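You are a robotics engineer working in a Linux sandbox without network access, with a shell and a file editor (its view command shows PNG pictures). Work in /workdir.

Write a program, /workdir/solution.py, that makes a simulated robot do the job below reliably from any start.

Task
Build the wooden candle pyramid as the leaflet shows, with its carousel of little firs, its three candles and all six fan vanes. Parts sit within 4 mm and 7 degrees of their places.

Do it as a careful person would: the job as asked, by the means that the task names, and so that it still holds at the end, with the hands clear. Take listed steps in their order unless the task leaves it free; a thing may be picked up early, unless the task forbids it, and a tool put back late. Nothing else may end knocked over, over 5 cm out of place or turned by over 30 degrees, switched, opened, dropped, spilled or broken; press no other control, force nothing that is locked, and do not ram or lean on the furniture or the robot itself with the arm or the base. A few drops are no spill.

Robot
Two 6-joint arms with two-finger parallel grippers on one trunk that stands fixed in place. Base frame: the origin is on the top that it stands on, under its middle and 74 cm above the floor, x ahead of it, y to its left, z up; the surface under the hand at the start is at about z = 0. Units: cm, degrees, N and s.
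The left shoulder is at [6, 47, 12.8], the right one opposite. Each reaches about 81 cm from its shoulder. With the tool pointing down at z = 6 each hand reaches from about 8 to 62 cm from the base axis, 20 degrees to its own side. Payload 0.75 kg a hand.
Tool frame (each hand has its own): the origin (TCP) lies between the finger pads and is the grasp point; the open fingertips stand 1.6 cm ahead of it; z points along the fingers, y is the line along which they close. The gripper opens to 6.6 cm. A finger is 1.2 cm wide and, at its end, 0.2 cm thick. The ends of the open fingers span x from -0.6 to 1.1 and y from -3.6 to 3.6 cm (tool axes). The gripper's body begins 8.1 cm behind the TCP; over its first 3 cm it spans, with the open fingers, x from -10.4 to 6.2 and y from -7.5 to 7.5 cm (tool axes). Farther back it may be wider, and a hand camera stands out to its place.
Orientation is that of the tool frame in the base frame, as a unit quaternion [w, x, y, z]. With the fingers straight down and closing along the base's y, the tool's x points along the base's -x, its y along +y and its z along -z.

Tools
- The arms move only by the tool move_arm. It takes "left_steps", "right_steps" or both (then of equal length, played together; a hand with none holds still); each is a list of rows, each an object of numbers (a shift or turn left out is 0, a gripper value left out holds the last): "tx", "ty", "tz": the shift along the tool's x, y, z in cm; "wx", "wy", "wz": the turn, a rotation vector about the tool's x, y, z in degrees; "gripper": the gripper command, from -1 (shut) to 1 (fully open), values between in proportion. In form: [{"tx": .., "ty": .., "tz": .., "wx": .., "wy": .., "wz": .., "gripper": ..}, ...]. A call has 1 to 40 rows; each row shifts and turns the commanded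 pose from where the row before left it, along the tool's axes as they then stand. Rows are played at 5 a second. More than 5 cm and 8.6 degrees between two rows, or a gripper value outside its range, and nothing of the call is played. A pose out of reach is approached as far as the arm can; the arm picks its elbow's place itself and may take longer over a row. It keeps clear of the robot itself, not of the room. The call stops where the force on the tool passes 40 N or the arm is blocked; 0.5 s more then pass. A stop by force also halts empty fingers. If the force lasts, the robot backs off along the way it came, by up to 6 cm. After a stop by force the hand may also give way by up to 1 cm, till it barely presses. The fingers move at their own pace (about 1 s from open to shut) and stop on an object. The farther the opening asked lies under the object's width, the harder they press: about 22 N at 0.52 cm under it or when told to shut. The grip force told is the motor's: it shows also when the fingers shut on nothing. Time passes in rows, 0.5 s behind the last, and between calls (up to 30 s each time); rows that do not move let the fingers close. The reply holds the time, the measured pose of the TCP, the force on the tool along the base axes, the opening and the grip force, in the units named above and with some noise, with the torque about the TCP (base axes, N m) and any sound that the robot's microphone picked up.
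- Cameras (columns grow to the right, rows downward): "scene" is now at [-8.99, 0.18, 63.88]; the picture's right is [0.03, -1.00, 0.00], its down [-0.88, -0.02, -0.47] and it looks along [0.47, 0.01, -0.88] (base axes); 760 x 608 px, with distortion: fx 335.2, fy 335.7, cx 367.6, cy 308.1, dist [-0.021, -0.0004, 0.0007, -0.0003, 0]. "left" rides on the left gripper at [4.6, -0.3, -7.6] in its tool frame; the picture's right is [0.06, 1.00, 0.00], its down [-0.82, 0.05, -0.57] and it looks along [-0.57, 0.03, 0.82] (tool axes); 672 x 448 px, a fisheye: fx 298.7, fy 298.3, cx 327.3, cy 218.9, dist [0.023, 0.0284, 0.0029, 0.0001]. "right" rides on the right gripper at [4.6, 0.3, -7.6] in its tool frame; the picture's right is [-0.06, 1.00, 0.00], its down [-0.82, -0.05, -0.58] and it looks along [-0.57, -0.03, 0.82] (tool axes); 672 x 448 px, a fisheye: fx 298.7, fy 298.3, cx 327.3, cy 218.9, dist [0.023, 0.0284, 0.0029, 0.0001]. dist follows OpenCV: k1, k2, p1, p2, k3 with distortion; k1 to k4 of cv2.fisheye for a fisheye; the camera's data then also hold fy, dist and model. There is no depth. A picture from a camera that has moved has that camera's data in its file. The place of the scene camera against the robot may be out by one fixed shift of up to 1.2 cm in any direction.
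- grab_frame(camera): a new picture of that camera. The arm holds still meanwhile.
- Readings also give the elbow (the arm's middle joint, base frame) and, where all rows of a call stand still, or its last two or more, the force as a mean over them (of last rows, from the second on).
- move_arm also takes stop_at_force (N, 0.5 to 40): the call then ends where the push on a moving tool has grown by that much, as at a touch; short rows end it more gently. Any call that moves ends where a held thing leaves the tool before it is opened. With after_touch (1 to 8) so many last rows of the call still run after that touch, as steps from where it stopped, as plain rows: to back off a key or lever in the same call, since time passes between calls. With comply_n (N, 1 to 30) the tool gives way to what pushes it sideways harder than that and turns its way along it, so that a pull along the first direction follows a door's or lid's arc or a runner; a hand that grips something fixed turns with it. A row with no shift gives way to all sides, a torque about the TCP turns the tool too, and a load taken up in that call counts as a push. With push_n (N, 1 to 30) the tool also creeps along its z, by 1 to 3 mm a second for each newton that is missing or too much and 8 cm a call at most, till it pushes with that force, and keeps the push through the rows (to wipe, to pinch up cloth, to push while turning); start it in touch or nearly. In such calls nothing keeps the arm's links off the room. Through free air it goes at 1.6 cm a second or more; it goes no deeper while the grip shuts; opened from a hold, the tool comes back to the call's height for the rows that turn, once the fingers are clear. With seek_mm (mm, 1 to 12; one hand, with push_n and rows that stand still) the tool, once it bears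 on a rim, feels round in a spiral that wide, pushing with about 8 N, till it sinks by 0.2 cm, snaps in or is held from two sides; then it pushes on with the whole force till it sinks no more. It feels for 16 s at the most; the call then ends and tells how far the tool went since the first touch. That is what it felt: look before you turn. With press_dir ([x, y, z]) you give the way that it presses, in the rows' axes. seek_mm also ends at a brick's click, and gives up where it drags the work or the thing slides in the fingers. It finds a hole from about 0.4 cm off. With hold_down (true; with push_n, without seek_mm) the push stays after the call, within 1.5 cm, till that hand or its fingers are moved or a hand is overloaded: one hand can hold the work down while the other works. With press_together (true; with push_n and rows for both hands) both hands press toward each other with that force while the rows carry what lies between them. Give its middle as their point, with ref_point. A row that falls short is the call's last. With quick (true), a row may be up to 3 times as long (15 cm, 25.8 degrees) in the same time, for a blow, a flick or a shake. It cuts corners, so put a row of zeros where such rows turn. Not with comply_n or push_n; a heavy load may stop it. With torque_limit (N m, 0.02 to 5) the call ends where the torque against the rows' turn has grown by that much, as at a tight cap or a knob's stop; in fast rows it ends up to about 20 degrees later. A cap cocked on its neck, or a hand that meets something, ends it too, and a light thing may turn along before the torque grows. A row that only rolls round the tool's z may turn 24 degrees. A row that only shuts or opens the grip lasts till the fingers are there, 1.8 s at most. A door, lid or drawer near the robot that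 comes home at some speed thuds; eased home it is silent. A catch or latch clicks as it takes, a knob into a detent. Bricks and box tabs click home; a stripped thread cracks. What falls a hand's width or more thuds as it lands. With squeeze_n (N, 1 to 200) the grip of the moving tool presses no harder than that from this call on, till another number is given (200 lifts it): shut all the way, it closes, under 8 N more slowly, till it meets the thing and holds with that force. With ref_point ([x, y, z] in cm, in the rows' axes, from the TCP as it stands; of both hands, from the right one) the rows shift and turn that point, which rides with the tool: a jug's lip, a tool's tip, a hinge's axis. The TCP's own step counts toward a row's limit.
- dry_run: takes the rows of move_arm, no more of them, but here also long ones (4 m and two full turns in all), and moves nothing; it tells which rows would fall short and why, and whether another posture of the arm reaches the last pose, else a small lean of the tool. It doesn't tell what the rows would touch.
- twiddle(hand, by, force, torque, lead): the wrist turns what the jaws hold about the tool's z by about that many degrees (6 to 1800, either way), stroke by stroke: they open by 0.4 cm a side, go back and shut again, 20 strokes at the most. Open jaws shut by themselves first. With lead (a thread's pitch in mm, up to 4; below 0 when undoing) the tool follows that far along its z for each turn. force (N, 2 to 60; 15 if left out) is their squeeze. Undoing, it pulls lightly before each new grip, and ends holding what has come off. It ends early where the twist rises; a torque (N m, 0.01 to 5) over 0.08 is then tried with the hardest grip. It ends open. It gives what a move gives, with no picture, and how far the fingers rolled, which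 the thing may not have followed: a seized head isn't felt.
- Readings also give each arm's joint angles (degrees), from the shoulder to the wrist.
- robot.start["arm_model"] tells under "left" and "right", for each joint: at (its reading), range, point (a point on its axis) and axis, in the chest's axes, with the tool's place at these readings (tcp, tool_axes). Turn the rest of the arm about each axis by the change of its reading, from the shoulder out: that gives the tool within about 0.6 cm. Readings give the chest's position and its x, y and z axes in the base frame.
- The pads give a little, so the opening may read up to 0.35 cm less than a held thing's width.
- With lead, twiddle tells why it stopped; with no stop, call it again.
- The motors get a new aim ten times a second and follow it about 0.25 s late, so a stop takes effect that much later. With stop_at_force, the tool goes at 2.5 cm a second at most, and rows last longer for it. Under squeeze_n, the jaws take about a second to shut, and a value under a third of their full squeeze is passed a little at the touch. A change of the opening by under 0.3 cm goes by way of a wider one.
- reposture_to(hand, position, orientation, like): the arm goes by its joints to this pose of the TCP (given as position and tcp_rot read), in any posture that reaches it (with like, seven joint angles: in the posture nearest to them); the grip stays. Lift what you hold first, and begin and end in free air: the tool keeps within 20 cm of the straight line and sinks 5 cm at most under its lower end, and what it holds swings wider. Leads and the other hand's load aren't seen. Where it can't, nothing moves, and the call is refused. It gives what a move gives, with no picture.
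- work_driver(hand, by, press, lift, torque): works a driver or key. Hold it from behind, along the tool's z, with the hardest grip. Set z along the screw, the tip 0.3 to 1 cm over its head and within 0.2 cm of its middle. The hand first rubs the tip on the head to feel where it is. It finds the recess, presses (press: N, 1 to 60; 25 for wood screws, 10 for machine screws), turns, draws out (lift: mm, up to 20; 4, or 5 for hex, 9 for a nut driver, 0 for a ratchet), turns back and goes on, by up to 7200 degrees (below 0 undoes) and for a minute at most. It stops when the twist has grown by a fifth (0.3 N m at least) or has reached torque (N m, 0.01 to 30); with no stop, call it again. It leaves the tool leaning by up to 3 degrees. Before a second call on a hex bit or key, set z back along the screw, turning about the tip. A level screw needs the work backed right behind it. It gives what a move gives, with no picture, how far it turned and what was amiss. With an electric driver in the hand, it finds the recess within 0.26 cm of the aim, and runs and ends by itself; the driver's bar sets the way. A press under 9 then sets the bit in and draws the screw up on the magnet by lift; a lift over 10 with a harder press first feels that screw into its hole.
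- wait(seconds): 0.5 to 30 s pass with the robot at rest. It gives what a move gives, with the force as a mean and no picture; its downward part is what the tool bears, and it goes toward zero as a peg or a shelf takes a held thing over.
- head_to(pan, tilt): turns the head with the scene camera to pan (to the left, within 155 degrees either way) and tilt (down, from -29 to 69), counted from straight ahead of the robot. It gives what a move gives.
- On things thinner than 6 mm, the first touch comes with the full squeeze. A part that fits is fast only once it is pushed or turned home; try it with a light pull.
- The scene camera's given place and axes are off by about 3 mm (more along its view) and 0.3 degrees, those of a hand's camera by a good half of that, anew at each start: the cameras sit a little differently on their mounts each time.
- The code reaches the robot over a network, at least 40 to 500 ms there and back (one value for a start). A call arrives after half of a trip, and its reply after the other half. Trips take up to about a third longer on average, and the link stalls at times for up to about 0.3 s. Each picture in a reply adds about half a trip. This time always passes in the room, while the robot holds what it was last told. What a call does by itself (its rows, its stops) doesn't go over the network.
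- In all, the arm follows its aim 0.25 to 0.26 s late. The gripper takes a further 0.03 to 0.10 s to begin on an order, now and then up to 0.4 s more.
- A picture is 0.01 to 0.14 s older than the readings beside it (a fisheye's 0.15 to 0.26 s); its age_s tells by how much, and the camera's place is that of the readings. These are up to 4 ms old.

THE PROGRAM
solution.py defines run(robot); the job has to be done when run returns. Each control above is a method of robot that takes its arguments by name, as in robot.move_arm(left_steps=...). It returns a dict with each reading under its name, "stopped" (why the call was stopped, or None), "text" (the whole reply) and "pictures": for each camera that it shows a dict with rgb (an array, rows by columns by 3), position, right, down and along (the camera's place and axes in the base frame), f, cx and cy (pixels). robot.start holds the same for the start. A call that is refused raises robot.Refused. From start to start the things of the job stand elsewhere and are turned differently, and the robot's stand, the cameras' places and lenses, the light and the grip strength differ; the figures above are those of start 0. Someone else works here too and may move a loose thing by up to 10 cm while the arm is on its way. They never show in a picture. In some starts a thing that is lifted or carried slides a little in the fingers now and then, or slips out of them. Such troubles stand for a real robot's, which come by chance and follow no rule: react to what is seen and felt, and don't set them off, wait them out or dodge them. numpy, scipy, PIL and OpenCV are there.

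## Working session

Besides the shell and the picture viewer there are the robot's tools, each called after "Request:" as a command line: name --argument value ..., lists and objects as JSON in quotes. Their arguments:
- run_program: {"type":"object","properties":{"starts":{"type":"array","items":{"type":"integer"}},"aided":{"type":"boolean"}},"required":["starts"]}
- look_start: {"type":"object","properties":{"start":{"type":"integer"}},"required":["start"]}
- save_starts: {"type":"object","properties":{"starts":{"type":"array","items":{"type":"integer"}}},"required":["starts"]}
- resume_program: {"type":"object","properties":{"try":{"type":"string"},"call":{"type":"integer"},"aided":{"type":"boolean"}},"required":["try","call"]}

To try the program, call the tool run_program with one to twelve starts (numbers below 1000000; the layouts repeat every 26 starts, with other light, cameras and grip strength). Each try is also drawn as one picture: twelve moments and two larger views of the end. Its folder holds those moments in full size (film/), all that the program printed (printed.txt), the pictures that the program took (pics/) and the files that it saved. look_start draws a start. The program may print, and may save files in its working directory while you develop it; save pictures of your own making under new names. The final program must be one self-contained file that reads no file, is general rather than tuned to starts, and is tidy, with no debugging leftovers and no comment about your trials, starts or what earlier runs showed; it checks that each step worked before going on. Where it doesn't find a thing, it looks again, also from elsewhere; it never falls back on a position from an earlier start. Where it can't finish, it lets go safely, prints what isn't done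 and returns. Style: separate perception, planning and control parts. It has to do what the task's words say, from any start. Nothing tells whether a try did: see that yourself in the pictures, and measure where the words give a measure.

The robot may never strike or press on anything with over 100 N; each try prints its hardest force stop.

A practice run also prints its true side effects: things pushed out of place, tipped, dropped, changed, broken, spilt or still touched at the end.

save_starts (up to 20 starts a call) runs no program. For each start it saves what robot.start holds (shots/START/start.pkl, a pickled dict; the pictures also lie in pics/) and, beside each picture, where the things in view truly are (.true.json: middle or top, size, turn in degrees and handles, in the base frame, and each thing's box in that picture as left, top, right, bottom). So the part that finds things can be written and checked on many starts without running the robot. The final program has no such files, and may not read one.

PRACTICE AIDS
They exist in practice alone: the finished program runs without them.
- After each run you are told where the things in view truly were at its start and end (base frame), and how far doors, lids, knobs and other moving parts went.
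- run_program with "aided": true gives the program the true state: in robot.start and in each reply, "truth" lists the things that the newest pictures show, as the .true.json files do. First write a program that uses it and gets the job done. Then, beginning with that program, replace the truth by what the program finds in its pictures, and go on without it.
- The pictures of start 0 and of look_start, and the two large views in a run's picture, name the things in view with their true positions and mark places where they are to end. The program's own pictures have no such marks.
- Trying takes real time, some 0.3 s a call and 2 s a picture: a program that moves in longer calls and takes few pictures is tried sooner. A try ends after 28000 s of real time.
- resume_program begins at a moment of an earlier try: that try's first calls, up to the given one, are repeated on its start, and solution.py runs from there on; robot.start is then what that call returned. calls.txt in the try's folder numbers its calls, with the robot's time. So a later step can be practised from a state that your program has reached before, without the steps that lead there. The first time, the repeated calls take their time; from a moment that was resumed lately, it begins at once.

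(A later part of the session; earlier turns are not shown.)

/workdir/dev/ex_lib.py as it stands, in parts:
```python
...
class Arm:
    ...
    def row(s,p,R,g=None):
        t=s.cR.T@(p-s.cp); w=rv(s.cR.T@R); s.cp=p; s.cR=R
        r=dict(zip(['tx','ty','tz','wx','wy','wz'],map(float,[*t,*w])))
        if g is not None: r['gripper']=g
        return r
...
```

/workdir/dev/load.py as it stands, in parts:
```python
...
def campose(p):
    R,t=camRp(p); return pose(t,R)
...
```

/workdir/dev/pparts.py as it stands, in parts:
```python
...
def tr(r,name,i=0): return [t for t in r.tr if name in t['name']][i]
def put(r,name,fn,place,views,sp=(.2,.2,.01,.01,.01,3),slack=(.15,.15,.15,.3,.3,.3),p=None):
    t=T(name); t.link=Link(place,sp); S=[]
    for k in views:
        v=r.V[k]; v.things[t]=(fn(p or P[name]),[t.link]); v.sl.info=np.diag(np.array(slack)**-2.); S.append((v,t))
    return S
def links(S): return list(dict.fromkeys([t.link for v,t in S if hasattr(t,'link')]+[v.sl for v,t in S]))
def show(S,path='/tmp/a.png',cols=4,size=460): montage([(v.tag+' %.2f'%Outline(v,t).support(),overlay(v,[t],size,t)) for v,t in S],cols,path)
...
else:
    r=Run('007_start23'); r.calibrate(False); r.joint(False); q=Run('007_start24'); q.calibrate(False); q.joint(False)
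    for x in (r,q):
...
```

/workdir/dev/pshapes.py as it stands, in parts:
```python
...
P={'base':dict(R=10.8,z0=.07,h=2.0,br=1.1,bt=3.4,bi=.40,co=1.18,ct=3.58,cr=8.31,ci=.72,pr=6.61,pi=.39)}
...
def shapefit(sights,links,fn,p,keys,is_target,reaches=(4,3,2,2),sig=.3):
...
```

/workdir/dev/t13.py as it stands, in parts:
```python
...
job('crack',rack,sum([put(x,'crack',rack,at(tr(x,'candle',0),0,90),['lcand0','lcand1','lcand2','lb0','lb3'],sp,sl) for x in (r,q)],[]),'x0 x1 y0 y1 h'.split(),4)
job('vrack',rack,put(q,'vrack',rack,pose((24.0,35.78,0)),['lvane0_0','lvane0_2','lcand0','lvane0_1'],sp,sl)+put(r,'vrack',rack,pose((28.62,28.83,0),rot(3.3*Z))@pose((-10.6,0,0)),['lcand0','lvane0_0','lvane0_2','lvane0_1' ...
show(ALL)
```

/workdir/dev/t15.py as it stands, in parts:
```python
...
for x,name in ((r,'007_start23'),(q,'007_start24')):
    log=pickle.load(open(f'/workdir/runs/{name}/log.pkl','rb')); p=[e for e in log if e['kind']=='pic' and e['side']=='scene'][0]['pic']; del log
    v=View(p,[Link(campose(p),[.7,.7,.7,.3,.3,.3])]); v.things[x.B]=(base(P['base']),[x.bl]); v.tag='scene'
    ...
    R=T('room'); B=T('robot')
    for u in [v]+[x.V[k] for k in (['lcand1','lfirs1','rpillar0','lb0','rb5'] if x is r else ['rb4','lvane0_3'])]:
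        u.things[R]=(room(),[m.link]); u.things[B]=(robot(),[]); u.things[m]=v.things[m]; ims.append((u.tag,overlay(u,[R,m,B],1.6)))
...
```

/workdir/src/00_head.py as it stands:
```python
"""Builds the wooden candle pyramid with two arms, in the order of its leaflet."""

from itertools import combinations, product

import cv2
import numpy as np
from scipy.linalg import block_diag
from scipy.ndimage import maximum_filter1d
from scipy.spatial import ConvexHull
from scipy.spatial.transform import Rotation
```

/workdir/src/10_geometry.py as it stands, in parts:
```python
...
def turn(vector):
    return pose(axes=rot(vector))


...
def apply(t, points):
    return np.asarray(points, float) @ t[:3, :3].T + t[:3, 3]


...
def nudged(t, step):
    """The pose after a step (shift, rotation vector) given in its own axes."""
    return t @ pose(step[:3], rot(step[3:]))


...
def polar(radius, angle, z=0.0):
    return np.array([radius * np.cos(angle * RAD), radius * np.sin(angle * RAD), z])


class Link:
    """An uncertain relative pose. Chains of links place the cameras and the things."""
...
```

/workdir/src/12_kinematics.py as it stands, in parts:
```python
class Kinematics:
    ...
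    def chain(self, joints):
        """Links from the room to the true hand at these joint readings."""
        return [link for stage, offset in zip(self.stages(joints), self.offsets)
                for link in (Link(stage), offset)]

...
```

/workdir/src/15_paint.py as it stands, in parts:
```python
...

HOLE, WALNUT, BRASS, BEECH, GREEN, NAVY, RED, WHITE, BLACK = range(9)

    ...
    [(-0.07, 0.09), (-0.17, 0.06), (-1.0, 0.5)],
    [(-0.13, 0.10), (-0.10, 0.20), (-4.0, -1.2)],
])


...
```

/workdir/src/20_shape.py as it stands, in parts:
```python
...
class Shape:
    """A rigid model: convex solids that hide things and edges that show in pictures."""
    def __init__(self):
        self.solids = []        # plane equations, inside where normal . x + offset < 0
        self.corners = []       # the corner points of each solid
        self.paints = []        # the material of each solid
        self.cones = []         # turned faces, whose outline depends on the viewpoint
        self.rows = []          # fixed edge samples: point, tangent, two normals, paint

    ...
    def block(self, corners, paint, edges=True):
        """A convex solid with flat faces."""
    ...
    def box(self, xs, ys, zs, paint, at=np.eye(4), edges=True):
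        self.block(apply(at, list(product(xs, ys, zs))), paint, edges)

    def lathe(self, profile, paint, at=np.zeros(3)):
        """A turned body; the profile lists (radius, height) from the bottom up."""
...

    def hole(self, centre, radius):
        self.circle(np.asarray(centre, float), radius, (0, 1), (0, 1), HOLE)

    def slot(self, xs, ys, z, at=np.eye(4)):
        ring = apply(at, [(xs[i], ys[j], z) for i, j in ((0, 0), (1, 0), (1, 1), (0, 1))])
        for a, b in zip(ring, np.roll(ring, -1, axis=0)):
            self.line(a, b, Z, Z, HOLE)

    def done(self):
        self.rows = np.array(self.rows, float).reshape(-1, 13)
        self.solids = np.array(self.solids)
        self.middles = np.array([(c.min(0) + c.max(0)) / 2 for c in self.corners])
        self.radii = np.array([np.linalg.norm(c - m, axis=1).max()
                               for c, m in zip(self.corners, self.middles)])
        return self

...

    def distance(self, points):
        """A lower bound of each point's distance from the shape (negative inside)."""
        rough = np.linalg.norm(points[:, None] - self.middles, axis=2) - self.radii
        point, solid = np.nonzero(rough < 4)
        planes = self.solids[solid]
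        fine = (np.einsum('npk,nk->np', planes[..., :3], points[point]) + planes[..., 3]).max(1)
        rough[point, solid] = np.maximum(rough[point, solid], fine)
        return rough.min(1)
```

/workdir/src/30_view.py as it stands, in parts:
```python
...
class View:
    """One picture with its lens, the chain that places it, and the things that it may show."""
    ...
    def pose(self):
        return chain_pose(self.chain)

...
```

View /tmp/a.png

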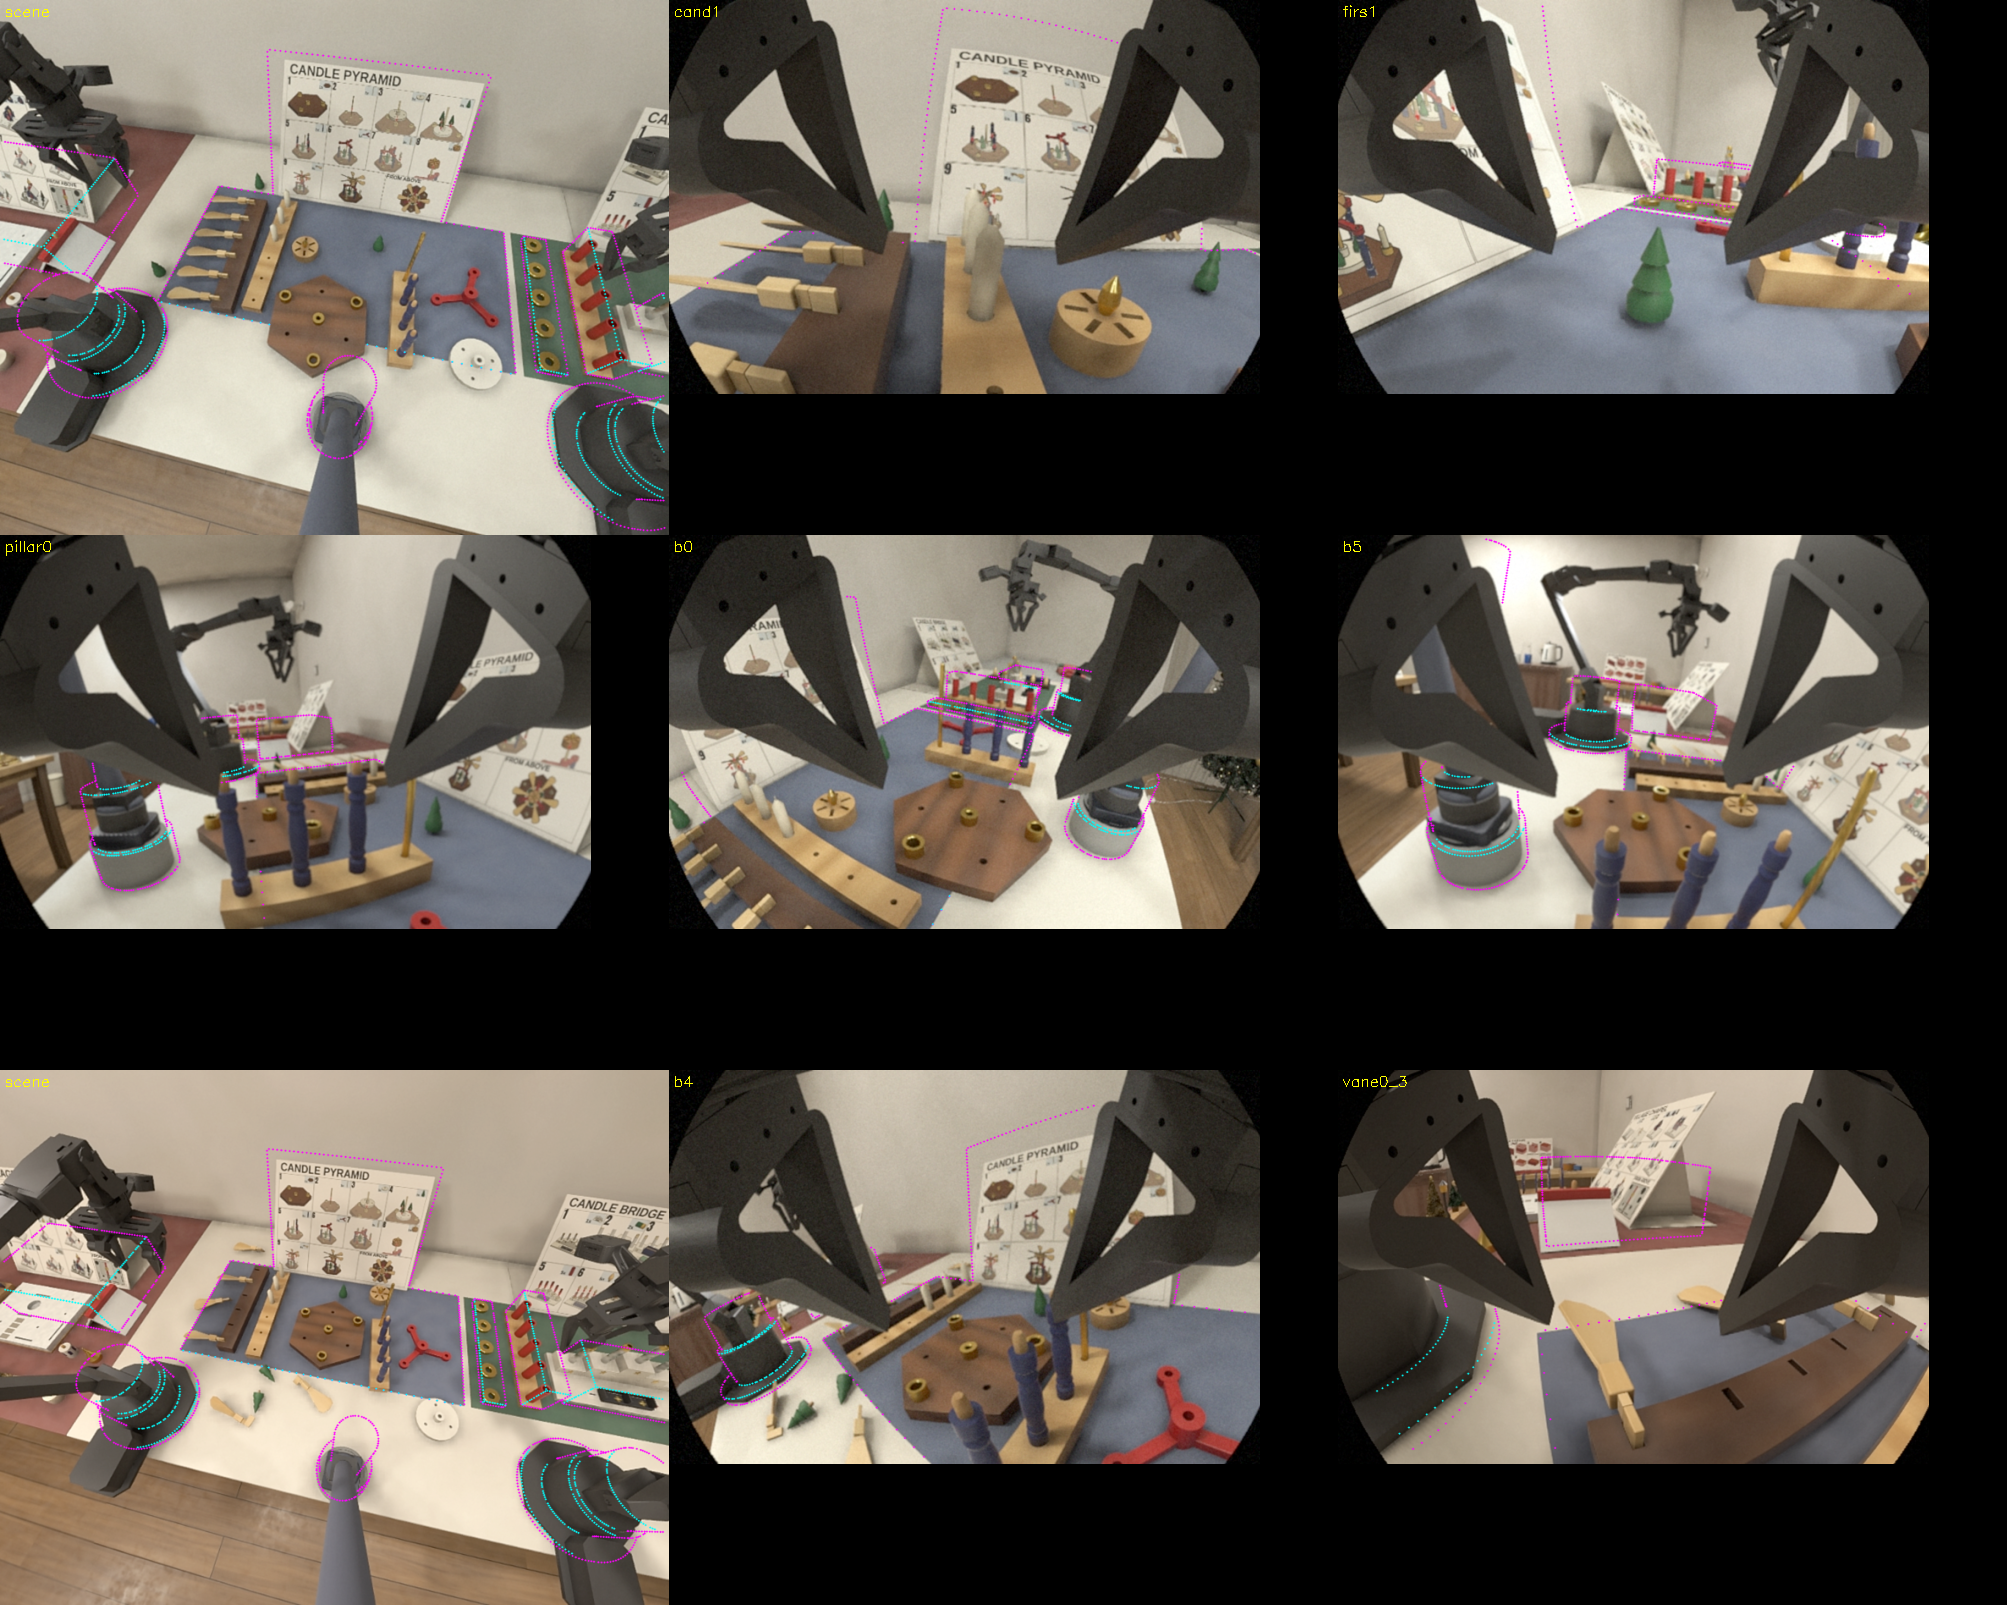

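```bash
cd /workdir/dev; cat > t16.py <<'E'
from pparts import *
def leaf(p):
    s=Shape(); s.block([(x,y,z) for y in (p['y0'],p['y1']) for x,z in ((p['x0'],0),(p['x1'],p['h']),(p['x0']+.3,0))],WHITE); return s.done()
P['leaf']=dict(x0=17.4,x1=27.,h=27.5,y0=-21.3,y1=19.5)
S=[]
for x,name,mp,cs in ((r,'007_start23',pose((33.36,5.29,0)),[ 0.78,0.06,0.69,-0.09,0.14,-0.12]),(q,'007_start24',pose((38.07,10.85,0),rot(.34*Z)),[-0.41,-0.22,0.58,0.08,-0.09,-0.37])):
    log=pickle.load(open(f'/workdir/runs/{name}/log.pkl','rb')); p=[e for e in log if e['kind']=='pic' and e['side']=='scene'][0]['pic']; del log
    v=View(p,[Link(nudged(campose(p),np.array(cs))),Link(np.eye(4),[.1]*6)]); v.sl=v.chain[1]; v.tag='scene'; x.V['scene']=v
    S+=put(x,'leaf',leaf,mp,['scene']+(['lcand1','lfirs1','lb0'] if x is r else ['rb4']),(.05,.05,.01,.01,.01,.1),(.05,)*6)
shapefit(S,links(S),leaf,P['leaf'],list(P['leaf']),lambda t:t.name=='leaf',(8,6,4,3,2),1)
ALL=S[:4]
def at(t,z=0,dy=0): return pose([*t['centre'][:2],z],rot((t['yaw']+dy)*Z))
def crack(p):
    s=Shape(); s.box((p['x0'],p['x1']),(p['y0'],p['y1']),(.09,p['h']),BEECH)
    for k in (1,2,3): s.hole((-p['d']*k,0,p['h']),p['hi'])
    for k in (0,1,2): s.lathe([(.7,p['h']),(.7,6.39),(.2,7.1)],WHITE,k*p['d']*X)
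    return s.done()
def vrack(p):
    s=Shape(); s.box((p['x0'],p['x1']),(p['y0'],p['y1']),(.09,p['h']),WALNUT)
    for k in range(6): s.slot((k*p['d']-.24,k*p['d']+.24),(-.71,.71),p['h'])
    return s.done()
P['crack']=dict(x0=-17.9,x1=12.5,y0=-2.1,y1=2.1,h=2.2,d=5.3,hi=.32)
P['vrack']=dict(x0=-2,x1=28.5,y0=-3,y1=1.3,h=2.6,d=5.3)
sp=(.2,.2,.01,.01,.01,.5); sl=(.15,.15,.15,.3,.3,.3)
S=sum([put(x,'crack',crack,at(tr(x,'candle',0),0,90),['lcand0','lcand1','lcand2','lb0','lb3','scene'],sp,sl) for x in (r,q)],[])
shapefit(S,links(S),crack,P['crack'],list(P['crack']),lambda t:t.name=='crack',(8,6,4,3,2),1); ALL+=S[:4]
S=put(q,'vrack',vrack,pose((24.0,35.78,0)),['lvane0_0','lvane0_2','lcand0','lvane0_1','lvane0_3','scene'],sp,sl)
shapefit(S,links(S),vrack,P['vrack'],list(P['vrack']),lambda t:t.name=='vrack',(8,6,4,3,2),1); ALL+=S[:4]
show(ALL,size=400)
E
OMP_NUM_THREADS=1 python t16.py
```

```text
x0=17.166(±0.06), x1=30.453(±0.07), h=26.579(±0.03), y0=-21.591(±0.06), y1=19.543(±0.05)
x0=-17.610(±0.03), x1=12.368(±0.03), y0=-2.004, y1=1.992, h=2.003, d=5.282, hi=0.308
x0=-1.626, x1=29.231(±0.10), y0=-3.130, y1=1.188, h=2.091(±0.03), d=5.465(±0.02)
```

View /tmp/a.png

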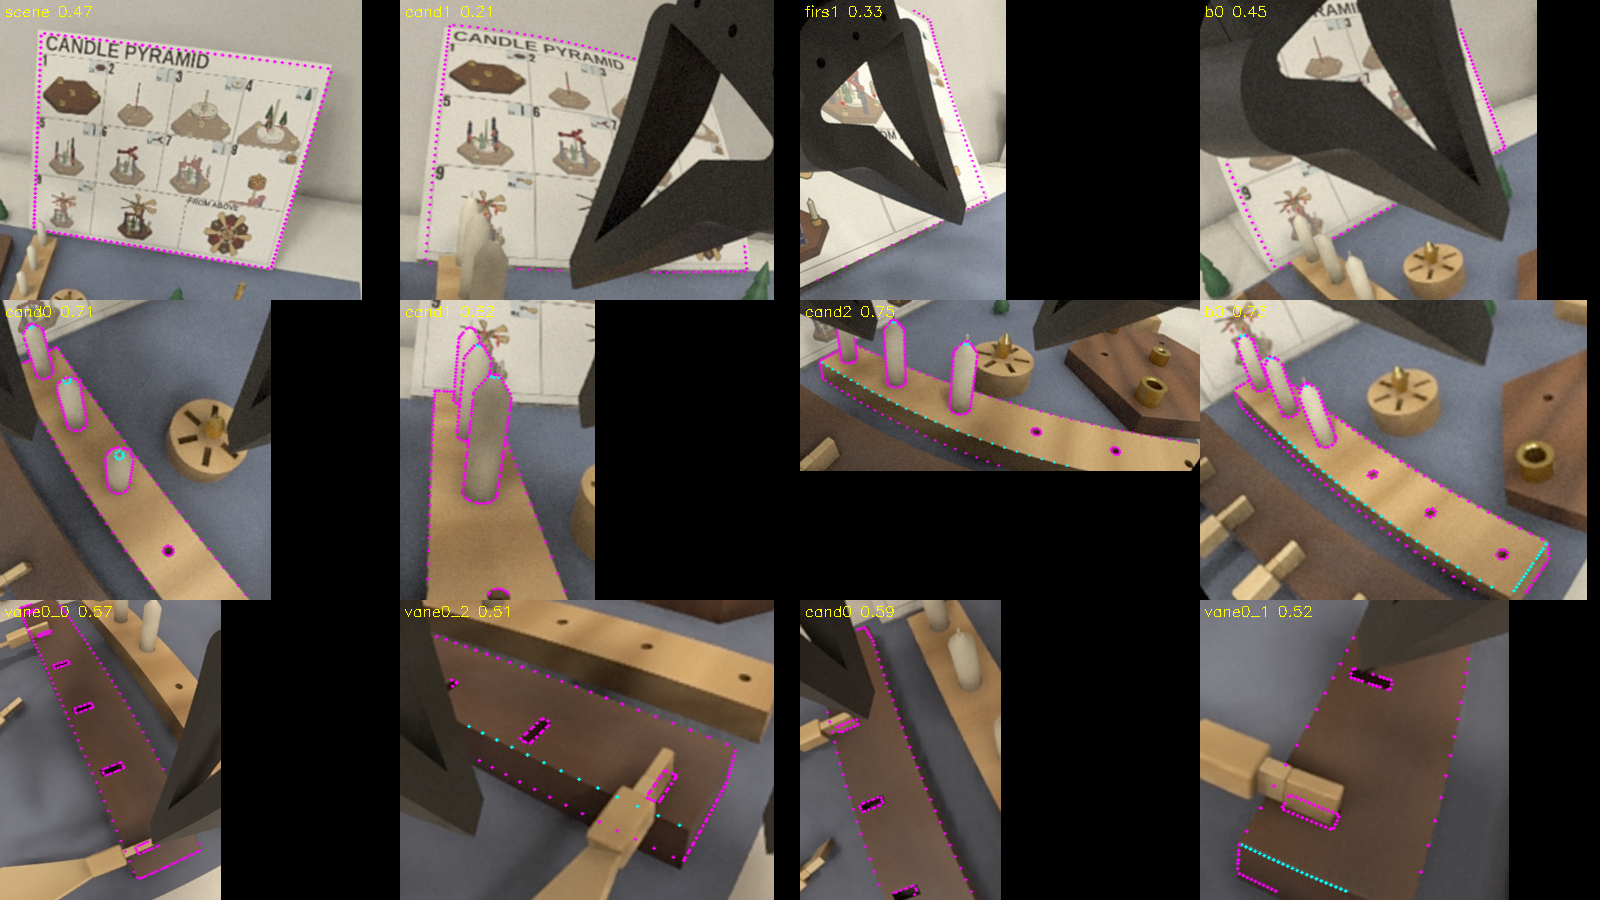

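```bash
cd /workdir/src; df -h /workdir /tmp | cat; du -sh /workdir/runs
python - <<'E'
import re
s=open('15_paint.py').read()
s=s.replace("WHITE, BLACK = range(9)","WHITE, BLACK, FELT = range(10)").replace("""(-4.0, -1.2)],
""","""(-4.0, -1.2)],
    [(-0.20, 0.03), (0.08, 0.32), (-1.7, -0.2)],
""")
open('15_paint.py','w').write(s)
s=open('20_shape.py').read()
s=s.replace("""        self.rows = []          # fixed""","""        self.holes = []         # the rim points of each hole in a top face
        self.rows = []          # fixed""")
s=s.replace("""    def hole(self, centre, radius):
""","""    def hole(self, centre, radius):
        self.holes.append(np.array([centre + polar(radius, a) for a in range(0, 360, 30)]))
""").replace("""        for a, b in zip(ring, np.roll""","""        self.holes.append(ring)
        for a, b in zip(ring, np.roll""")
s=s[:s.index("    def distance(self")]+'''    def surface(self, pitch):
        """Points all over the shape's solids, about this far apart."""
        points = [np.vstack(self.corners)]
        for corners in self.corners:
            for a, b, c in corners[ConvexHull(corners).simplices]:
                count = int(1.5 * np.linalg.norm([b - a, c - a, c - b], axis=1).max() / pitch) + 1
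                i, j = np.triu_indices(count + 1)
                points.append(a + (np.outer(i, b - a) + np.outer(j - i, c - a)) / count)
        points = np.vstack(points)
        return points[np.unique(np.round(points / pitch) + 0.0, axis=0, return_index=True)[1]]
'''
s=s.replace("""        self.radii = np.array(""","""        self.middle = (np.vstack(self.corners).min(0) + np.vstack(self.corners).max(0)) / 2
        self.radii = np.array(""")
open('20_shape.py','w').write(s)
s=open('00_head.py').read()
s=s.replace("from itertools","from functools import lru_cache\nfrom itertools").replace("import ConvexHull","import ConvexHull, cKDTree")
open('00_head.py','w').write(s)
E
cat > 25_parts.py <<'E'
# ======================================================================================
# Perception 2: the catalogue of the kit, its surroundings and the hand
# ======================================================================================

ROUND = 0               # the symmetry of a turned part
RACK_PITCH = 5.28
UPRIGHT = np.eye(4)


class Kind:
    """One sort of thing. Its origin is at the foot of its axis, and z is up when it is fitted.

    paint: its main material; symmetry: the turn about z after which it looks the same;
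    rests: its poses on a table; grips: (point, width, cost) of the places to hold it;
    sockets: the places where other things go into or onto it.
    """

    def __init__(self, name, shape, paint, symmetry, rests=(UPRIGHT,), grips=(), sockets=(),
                 grain=0.4):
        self.name, self.shape, self.paint, self.symmetry = name, shape.done(), paint, symmetry
        self.rests, self.grips, self.sockets = rests, grips, sockets
        self.cloud = shape.surface(grain)


class Socket:
    """Where a kind of part sits when it is home, and how far it travels in contact before."""

    def __init__(self, kind, place, travel, yaw=0):
        self.kind, self.pose, self.travel = kind, pose(place, rot(yaw * Z)), travel


def lying(height, tilt=90):
    return pose(height * Z, rot(tilt * Y))


def spindle_kind():
    shape = Shape()
    shape.lathe([(0.25, 0), (0.39, 0.3), (0.39, 17.2), (0.25, 17.5)], BRASS)
    return Kind('spindle', shape, BRASS, ROUND, [lying(0.4)],
                [(7.5 * Z, 0.8, 0), (10 * Z, 0.8, 0.4), (13 * Z, 0.8, 1)])


def pillar_kind():
    shape = Shape()
    peg = [(0.25, 0), (0.38, 0.35), (0.38, 1.3)]
    half = [(0.8, 1.3), (0.8, 2.46), (0.6, 2.88), (0.73, 3.29), (0.6, 3.85), (0.76, 5.3)]
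    shape.lathe(peg, BEECH)
    shape.lathe(half + [(r, 12.1 - z) for r, z in half[::-1]], NAVY)
    shape.lathe([(r, 12.1 - z) for r, z in peg[::-1]], BEECH)
    return Kind('pillar', shape, NAVY, ROUND, [lying(0.8)],
                [(6.05 * Z, 1.55, 0), (10.2 * Z, 1.6, 1)])


def candle_kind():
    shape = Shape()
    shape.lathe([(0.55, 0), (0.7, 0.3), (0.7, 5.79), (0.2, 6.5)], WHITE)
    return Kind('candle', shape, WHITE, ROUND, [lying(0.7), UPRIGHT],
                [(4 * Z, 1.4, 0), (5 * Z, 1.4, 0.3)])


def fir_kind():
    shape = Shape()
    shape.lathe([(0.16, 0), (0.29, 0.25), (0.29, 0.78)], BEECH)
    shape.lathe([(1.235, 0.78), (1.235, 1.57), (0.815, 2.42), (1.03, 2.42), (0.49, 3.73),
                 (0.735, 3.73), (0.09, 5.4)], GREEN)
    return Kind('fir', shape, GREEN, ROUND, [UPRIGHT, lying(1.56, 103.3)], [(1.75 * Z, 2.45, 0)])


def vane_kind():
    shape = Shape()
    shape.box((-0.68, 0.68), (-0.215, 0.215), (0, 2.48), BEECH)
    shape.box((0.6, 1.5), (-0.215, 0.215), (1.45, 2.48), BEECH)
    shape.box((1.46, 3.49), (-0.585, 0.585), (1.42, 2.53), BEECH)
    blade = [(x, side * y, z) for x, y in ((3.47, 0.6), (9.1, 2.11), (10.09, 1.62), (10.47, 0.1))
             for side in (-1, 1) for z in (-0.13, 0.13)]
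    shape.block(apply(pose(1.98 * Z, rot(30.3 * X)), blade), BEECH)
    rests = [pose(height * Z, rot(pitch * Y) @ rot(roll * X)) for roll, pitch, height in VANE_RESTS]
    return Kind('vane', shape, BEECH, 360, rests, [(np.array([2.35, 0, 2.0]), 1.17, 0)])


def hub_kind():
    shape = Shape()
    shape.lathe([(2.9, 0.03), (2.9, 2.42)], BEECH)
    shape.lathe([(0.37, 2.42), (0.66, 3.2), (0.585, 4.06), (0.06, 4.82)], BRASS)
    for angle in range(0, 360, 60):
        shape.slot((1.05, 2.46), (-0.24, 0.24), 2.42, turn(angle * Z))
    return Kind('hub', shape, BEECH, 60, grips=[(1.5 * Z, 5.8, 0), (3.5 * Z, 1.3, 1)],
                sockets=[Socket(VANE, polar(1.755, a, 1.07), 1.35, a) for a in range(0, 360, 60)])


def disc_kind():
    shape = Shape()
    shape.lathe([(4.8, 0.3), (4.8, 1.19)], WHITE)
    shape.lathe([(1.0, 1.19), (1.0, 2.8)], WHITE)
    shape.hole(2.8 * Z, 0.42)
    for angle in (0, 120, 240):
        shape.hole(polar(3.21, angle, 1.19), 0.315)
    return Kind('disc', shape, WHITE, 120, grips=[(2.3 * Z, 2.0, 0)],
                sockets=[Socket(FIR, polar(3.21, a, 0.41), 0.78) for a in (0, 120, 240)])


def yoke_kind():
    shape = Shape()
    shape.lathe([(1.4, 0.03), (1.4, 2.8)], RED)
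    shape.hole(2.8 * Z, 0.465)
    for angle in (0, 120, 240):
        shape.box((1.25, 5.56), (-0.69, 0.69), (0.1, 1.0), RED, turn(angle * Z))
        shape.lathe([(1.2, 0.03), (1.2, 1.11)], RED, polar(6.61, angle))
        shape.hole(polar(6.61, angle, 1.11), 0.44)
    return Kind('yoke', shape, RED, 120, grips=[(2.15 * Z, 2.8, 0)])


def base_kind():
    shape = Shape()
    shape.block([polar(10.8, a, z) for a in range(0, 360, 60) for z in (0.07, 2)], WALNUT)
    shape.lathe([(1.095, 2), (1.095, 3.4)], BRASS)
    shape.hole(3.4 * Z, 0.41)
    sockets = [Socket(SPINDLE, 1.4 * Z, 2.0), Socket(DISC, 3.4 * Z, 15.5),
               Socket(YOKE, 11.5 * Z, 7.4, 60), Socket(HUB, 17.3 * Z, 1.6, 30)]
    for angle in (0, 120, 240):
        shape.lathe([(1.18, 2), (1.18, 3.58)], BRASS, polar(8.31, angle))
        shape.hole(polar(8.31, angle, 3.58), 0.72)
        shape.hole(polar(6.61, angle + 60, 2), 0.39)
        sockets += [Socket(CANDLE, polar(8.31, angle, 2.2), 1.4),
                    Socket(PILLAR, polar(6.61, angle + 60, 0.7), 1.3)]
    return Kind('base', shape, WALNUT, 120, sockets=sockets, grain=0.6)


def rack_kind(name, paint, size, contents):
    """A bar with a row of holes; contents lists (kind, depth of its hole)."""
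    length, width, height = size
    shape, sockets = Shape(), []
    shape.box((-length / 2, length / 2), (-width / 2, width / 2), (0.07, height), paint)
    for i, (kind, depth) in enumerate(contents):
        mouth = np.array([(i - (len(contents) - 1) / 2) * RACK_PITCH, 0.93 * (kind is VANE), height])
        sockets.append(Socket(kind, mouth - depth * Z, depth, 90))
        if kind is VANE:
            shape.slot((-0.24, 0.24), (-0.71, 0.71), 0, pose(mouth))
        elif kind is FIR:
            shape.hole(mouth, 0.31)
    return Kind(name, shape, paint, 360, sockets=sockets, grain=0.7)


def mat_kind():
    shape = Shape()
    shape.box((-17.5, 17.5), (-36.5, 36.5), (0, 0.07), FELT)
    return Kind('mat', shape, FELT, 180, grain=20)


def surroundings_kind():
    """What stands round the mat: the leaflet on its stand and the kits to either side."""
    shape = Shape()
    shape.block([(x, y, z) for y in (-22.2, 20.5) for x, z in ((17, 0), (30.6, 27.5), (31, 0))],
                WHITE, edges=False)
    for xs, ys, height in (((-17, 17), (-46, -40.5), 1.5), ((-15, 15), (-75, -50), 9.5),
                           ((16, 32), (-75, -53), 28), ((-17, 2), (55, 75), 9),
                           ((0, 16), (60, 75), 28)):
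        shape.box(xs, ys, (0, height), WHITE, edges=False)
    return Kind('surroundings', shape, WHITE, 360, grain=1.0)


def trunk_kind():
    """The fixed parts of the robot: the post of its head and the feet of its arms."""
    shape = Shape()
    shape.lathe([(5.2, 0), (5.2, 4.5), (4.3, 12)], BLACK, 0.4 * X)
    shape.block([polar(3, a, z) + x * X for a in range(0, 360, 45) for x, z in ((0, 12), (-11, 52))],
                BLACK, edges=False)
    for y in (-47, 47):
        shape.lathe([(10.3, 0), (10.3, 1.2), (6.8, 1.2), (6.8, 8), (5.5, 16)], BLACK,
                    np.array([6, y, 0]))
    return Kind('trunk', shape, BLACK, 360, grain=0.9)


@lru_cache(maxsize=None)
def hand_shape(width):
    """The gripper at this opening, in the tool's axes. Only its fingers have edges."""
    shape = Shape()
    for side in (-1, 1):
        tip = [(x, y, 1.616) for x in (-0.117, 0.874) for y in (0, 0.17)]
        root = [(x, y, -5) for x in (-2.523, 2.15) for y in (0.665, 3.155)]
        knuckle = [(x, y, z) for y in (0.685, 2.9) for x, z in (
            (2, -3.8), (2.9, -4.9), (2.9, -5.7), (2.1, -7.9), (-1.9, -7.9), (-2.55, -5.6),
            (-2.47, -4.9))]
        for corners, edges in ((tip + root, True), (knuckle, False)):
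            shape.block((np.array(corners) + width / 2 * Y) * (1, side, 1), BLACK, edges)
    shape.rows = [row for row in shape.rows if row[2] > -4.8]
    shape.box((-2.6, 2.6), (-7.5, 7.5), (-10.6, -8.1), BLACK, edges=False)
    shape.box((2.6, 6.2), (-1.8, 1.8), (-10, -8.1), BLACK, edges=False)
    shape.block([(x, y, z) for y in (-2.7, 2.7) for x, z in (
        (-2.6, -12), (-8.5, -9.6), (-10.4, -10.2), (-11, -12.8), (-7, -14.4), (-2.6, -14))],
        BLACK, edges=False)
    shape.block([polar(3.6, a, z) for a in range(0, 360, 45) for z in (-22.5, -10.6)],
                BLACK, edges=False)
    return shape.done()


VANE_RESTS = [(-30.3, 9.5, 0.22), (149.7, 3.0, 2.28), (-90, -11.0, 0.34), (90, -11.0, 0.34)]
SPINDLE, PILLAR, CANDLE, FIR, VANE = (spindle_kind(), pillar_kind(), candle_kind(), fir_kind(),
                                      vane_kind())
HUB, DISC, YOKE = hub_kind(), disc_kind(), yoke_kind()
BASE, MAT, SURROUNDINGS, TRUNK = base_kind(), mat_kind(), surroundings_kind(), trunk_kind()
RACKS = (rack_kind('vane rack', WALNUT, (30, 4.2, 2.6), [(VANE, 1.35)] * 6),
         rack_kind('candle rack', BEECH, (30, 4, 2), [(FIR, 0.78)] * 3 + [(CANDLE, 1.4)] * 3),
         rack_kind('pillar rack', BEECH, (19.9, 4.4, 2.6), [(PILLAR, 1.3)] * 3 + [(SPINDLE, 2.0)]))

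# The leaflet's steps after the base: which parts, and how many.
LEAFLET = {SPINDLE: 1, DISC: 1, FIR: 3, PILLAR: 3, YOKE: 1, CANDLE: 3, HUB: 1, VANE: 6}
E
cd ../dev; cat > t17.py <<'E'
import time; t0=time.time()
from load import *
print(time.time()-t0,[(k.name,len(k.cloud)) for k in (*LEAFLET,*RACKS,BASE,SURROUNDINGS,TRUNK)])
s=VANE.shape; vols=[ConvexHull(c).volume for c in s.corners]
rng=np.random.default_rng(0); pts=rng.uniform((-1,-2.2,0),(10.6,2.2,3.3),(400000,3)); ins=((pts@s.solids[...,:3].reshape(-1,3).T+s.solids[...,3].ravel()).reshape(len(pts),-1,14).max(2)<0).any(1); com=pts[ins].mean(0); print(com,ins.mean()*11.6*4.4*3.3)
C=np.vstack(s.corners); h=ConvexHull(C)
for eq,tri in zip(h.equations,h.simplices):
    n=eq[:3]; d=-(n@com+eq[3]); p=com+d*n; a,b,c=C[tri]; w=np.linalg.lstsq(np.c_[b-a,c-a],p-a,rcond=None)[0]
    if w.min()>=-.02 and w.sum()<=1.02:
        up=-n; print('roll',np.degrees(np.arctan2(up[1],up[2])).round(1),'pitch',np.degrees(-np.arcsin(up[0])).round(1),'h',(-eq[3]).round(2),'tilt',np.degrees(np.arccos(up[2])).round(1),'com',d.round(2),'centre z',(up@s.middle-eq[3]).round(2))
import collections
c=collections.Counter()
for f in glob.glob('/workdir/shots/*/pics/*scene*.true.json'):
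    t=json.load(open(f)); t=t['things'] if isinstance(t,dict) else t
    for x in t:
        if 'vane' in x['name']: c[x['tilt'],x['centre'][2]]+=1
print(c)
E
OMP_NUM_THREADS=1 python t17.py
```

```text
Filesystem      Size  Used Avail Use% Mounted on
/dev/vda        252G  2.2G   79G   3% /
/dev/vda        252G  2.2G   79G   3% /
358M	/workdir/runs
1.0063145160675049 [('spindle', 360), ('disc', 1127), ('fir', 260), ('pillar', 495), ('yoke', 935), ('candle', 264), ('hub', 670), ('vane', 430), ('vane rack', 890), ('candle rack', 794), ('pillar rack', 610), ('base', 2294), ('surroundings', 13469), ('trunk', 6068)]
[4.73 0.   1.87] 9.483984840000002
roll -32.7 pitch 9.6 h 0.23 tilt 33.9 com 0.99 centre z 0.72
roll 90.0 pitch -9.7 h 0.33 tilt 90.0 com 1.13 centre z 1.15
roll 151.0 pitch 5.2 h 2.8 tilt 150.6 com 0.75 centre z 0.98
roll -89.7 pitch -9.6 h 0.33 tilt 89.7 com 1.12 centre z 1.15
roll 180.0 pitch -90.0 h 0.68 tilt 90.0 com 5.41 centre z 5.58
roll -120.3 pitch 76.0 h 10.42 tilt 97.0 com 5.61 centre z 5.48
roll -0.0 pitch 90.0 h 10.47 tilt 90.0 com 5.74 centre z 5.58
roll 59.7 pitch 76.0 h 9.94 tilt 83.0 com 5.58 centre z 5.38
roll 59.7 pitch 76.0 h 9.94 tilt 83.0 com 5.58 centre z 5.38
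Counter({(32, 0.7): 30, (3, 2.6): 21, (89, 1.2): 1})
```

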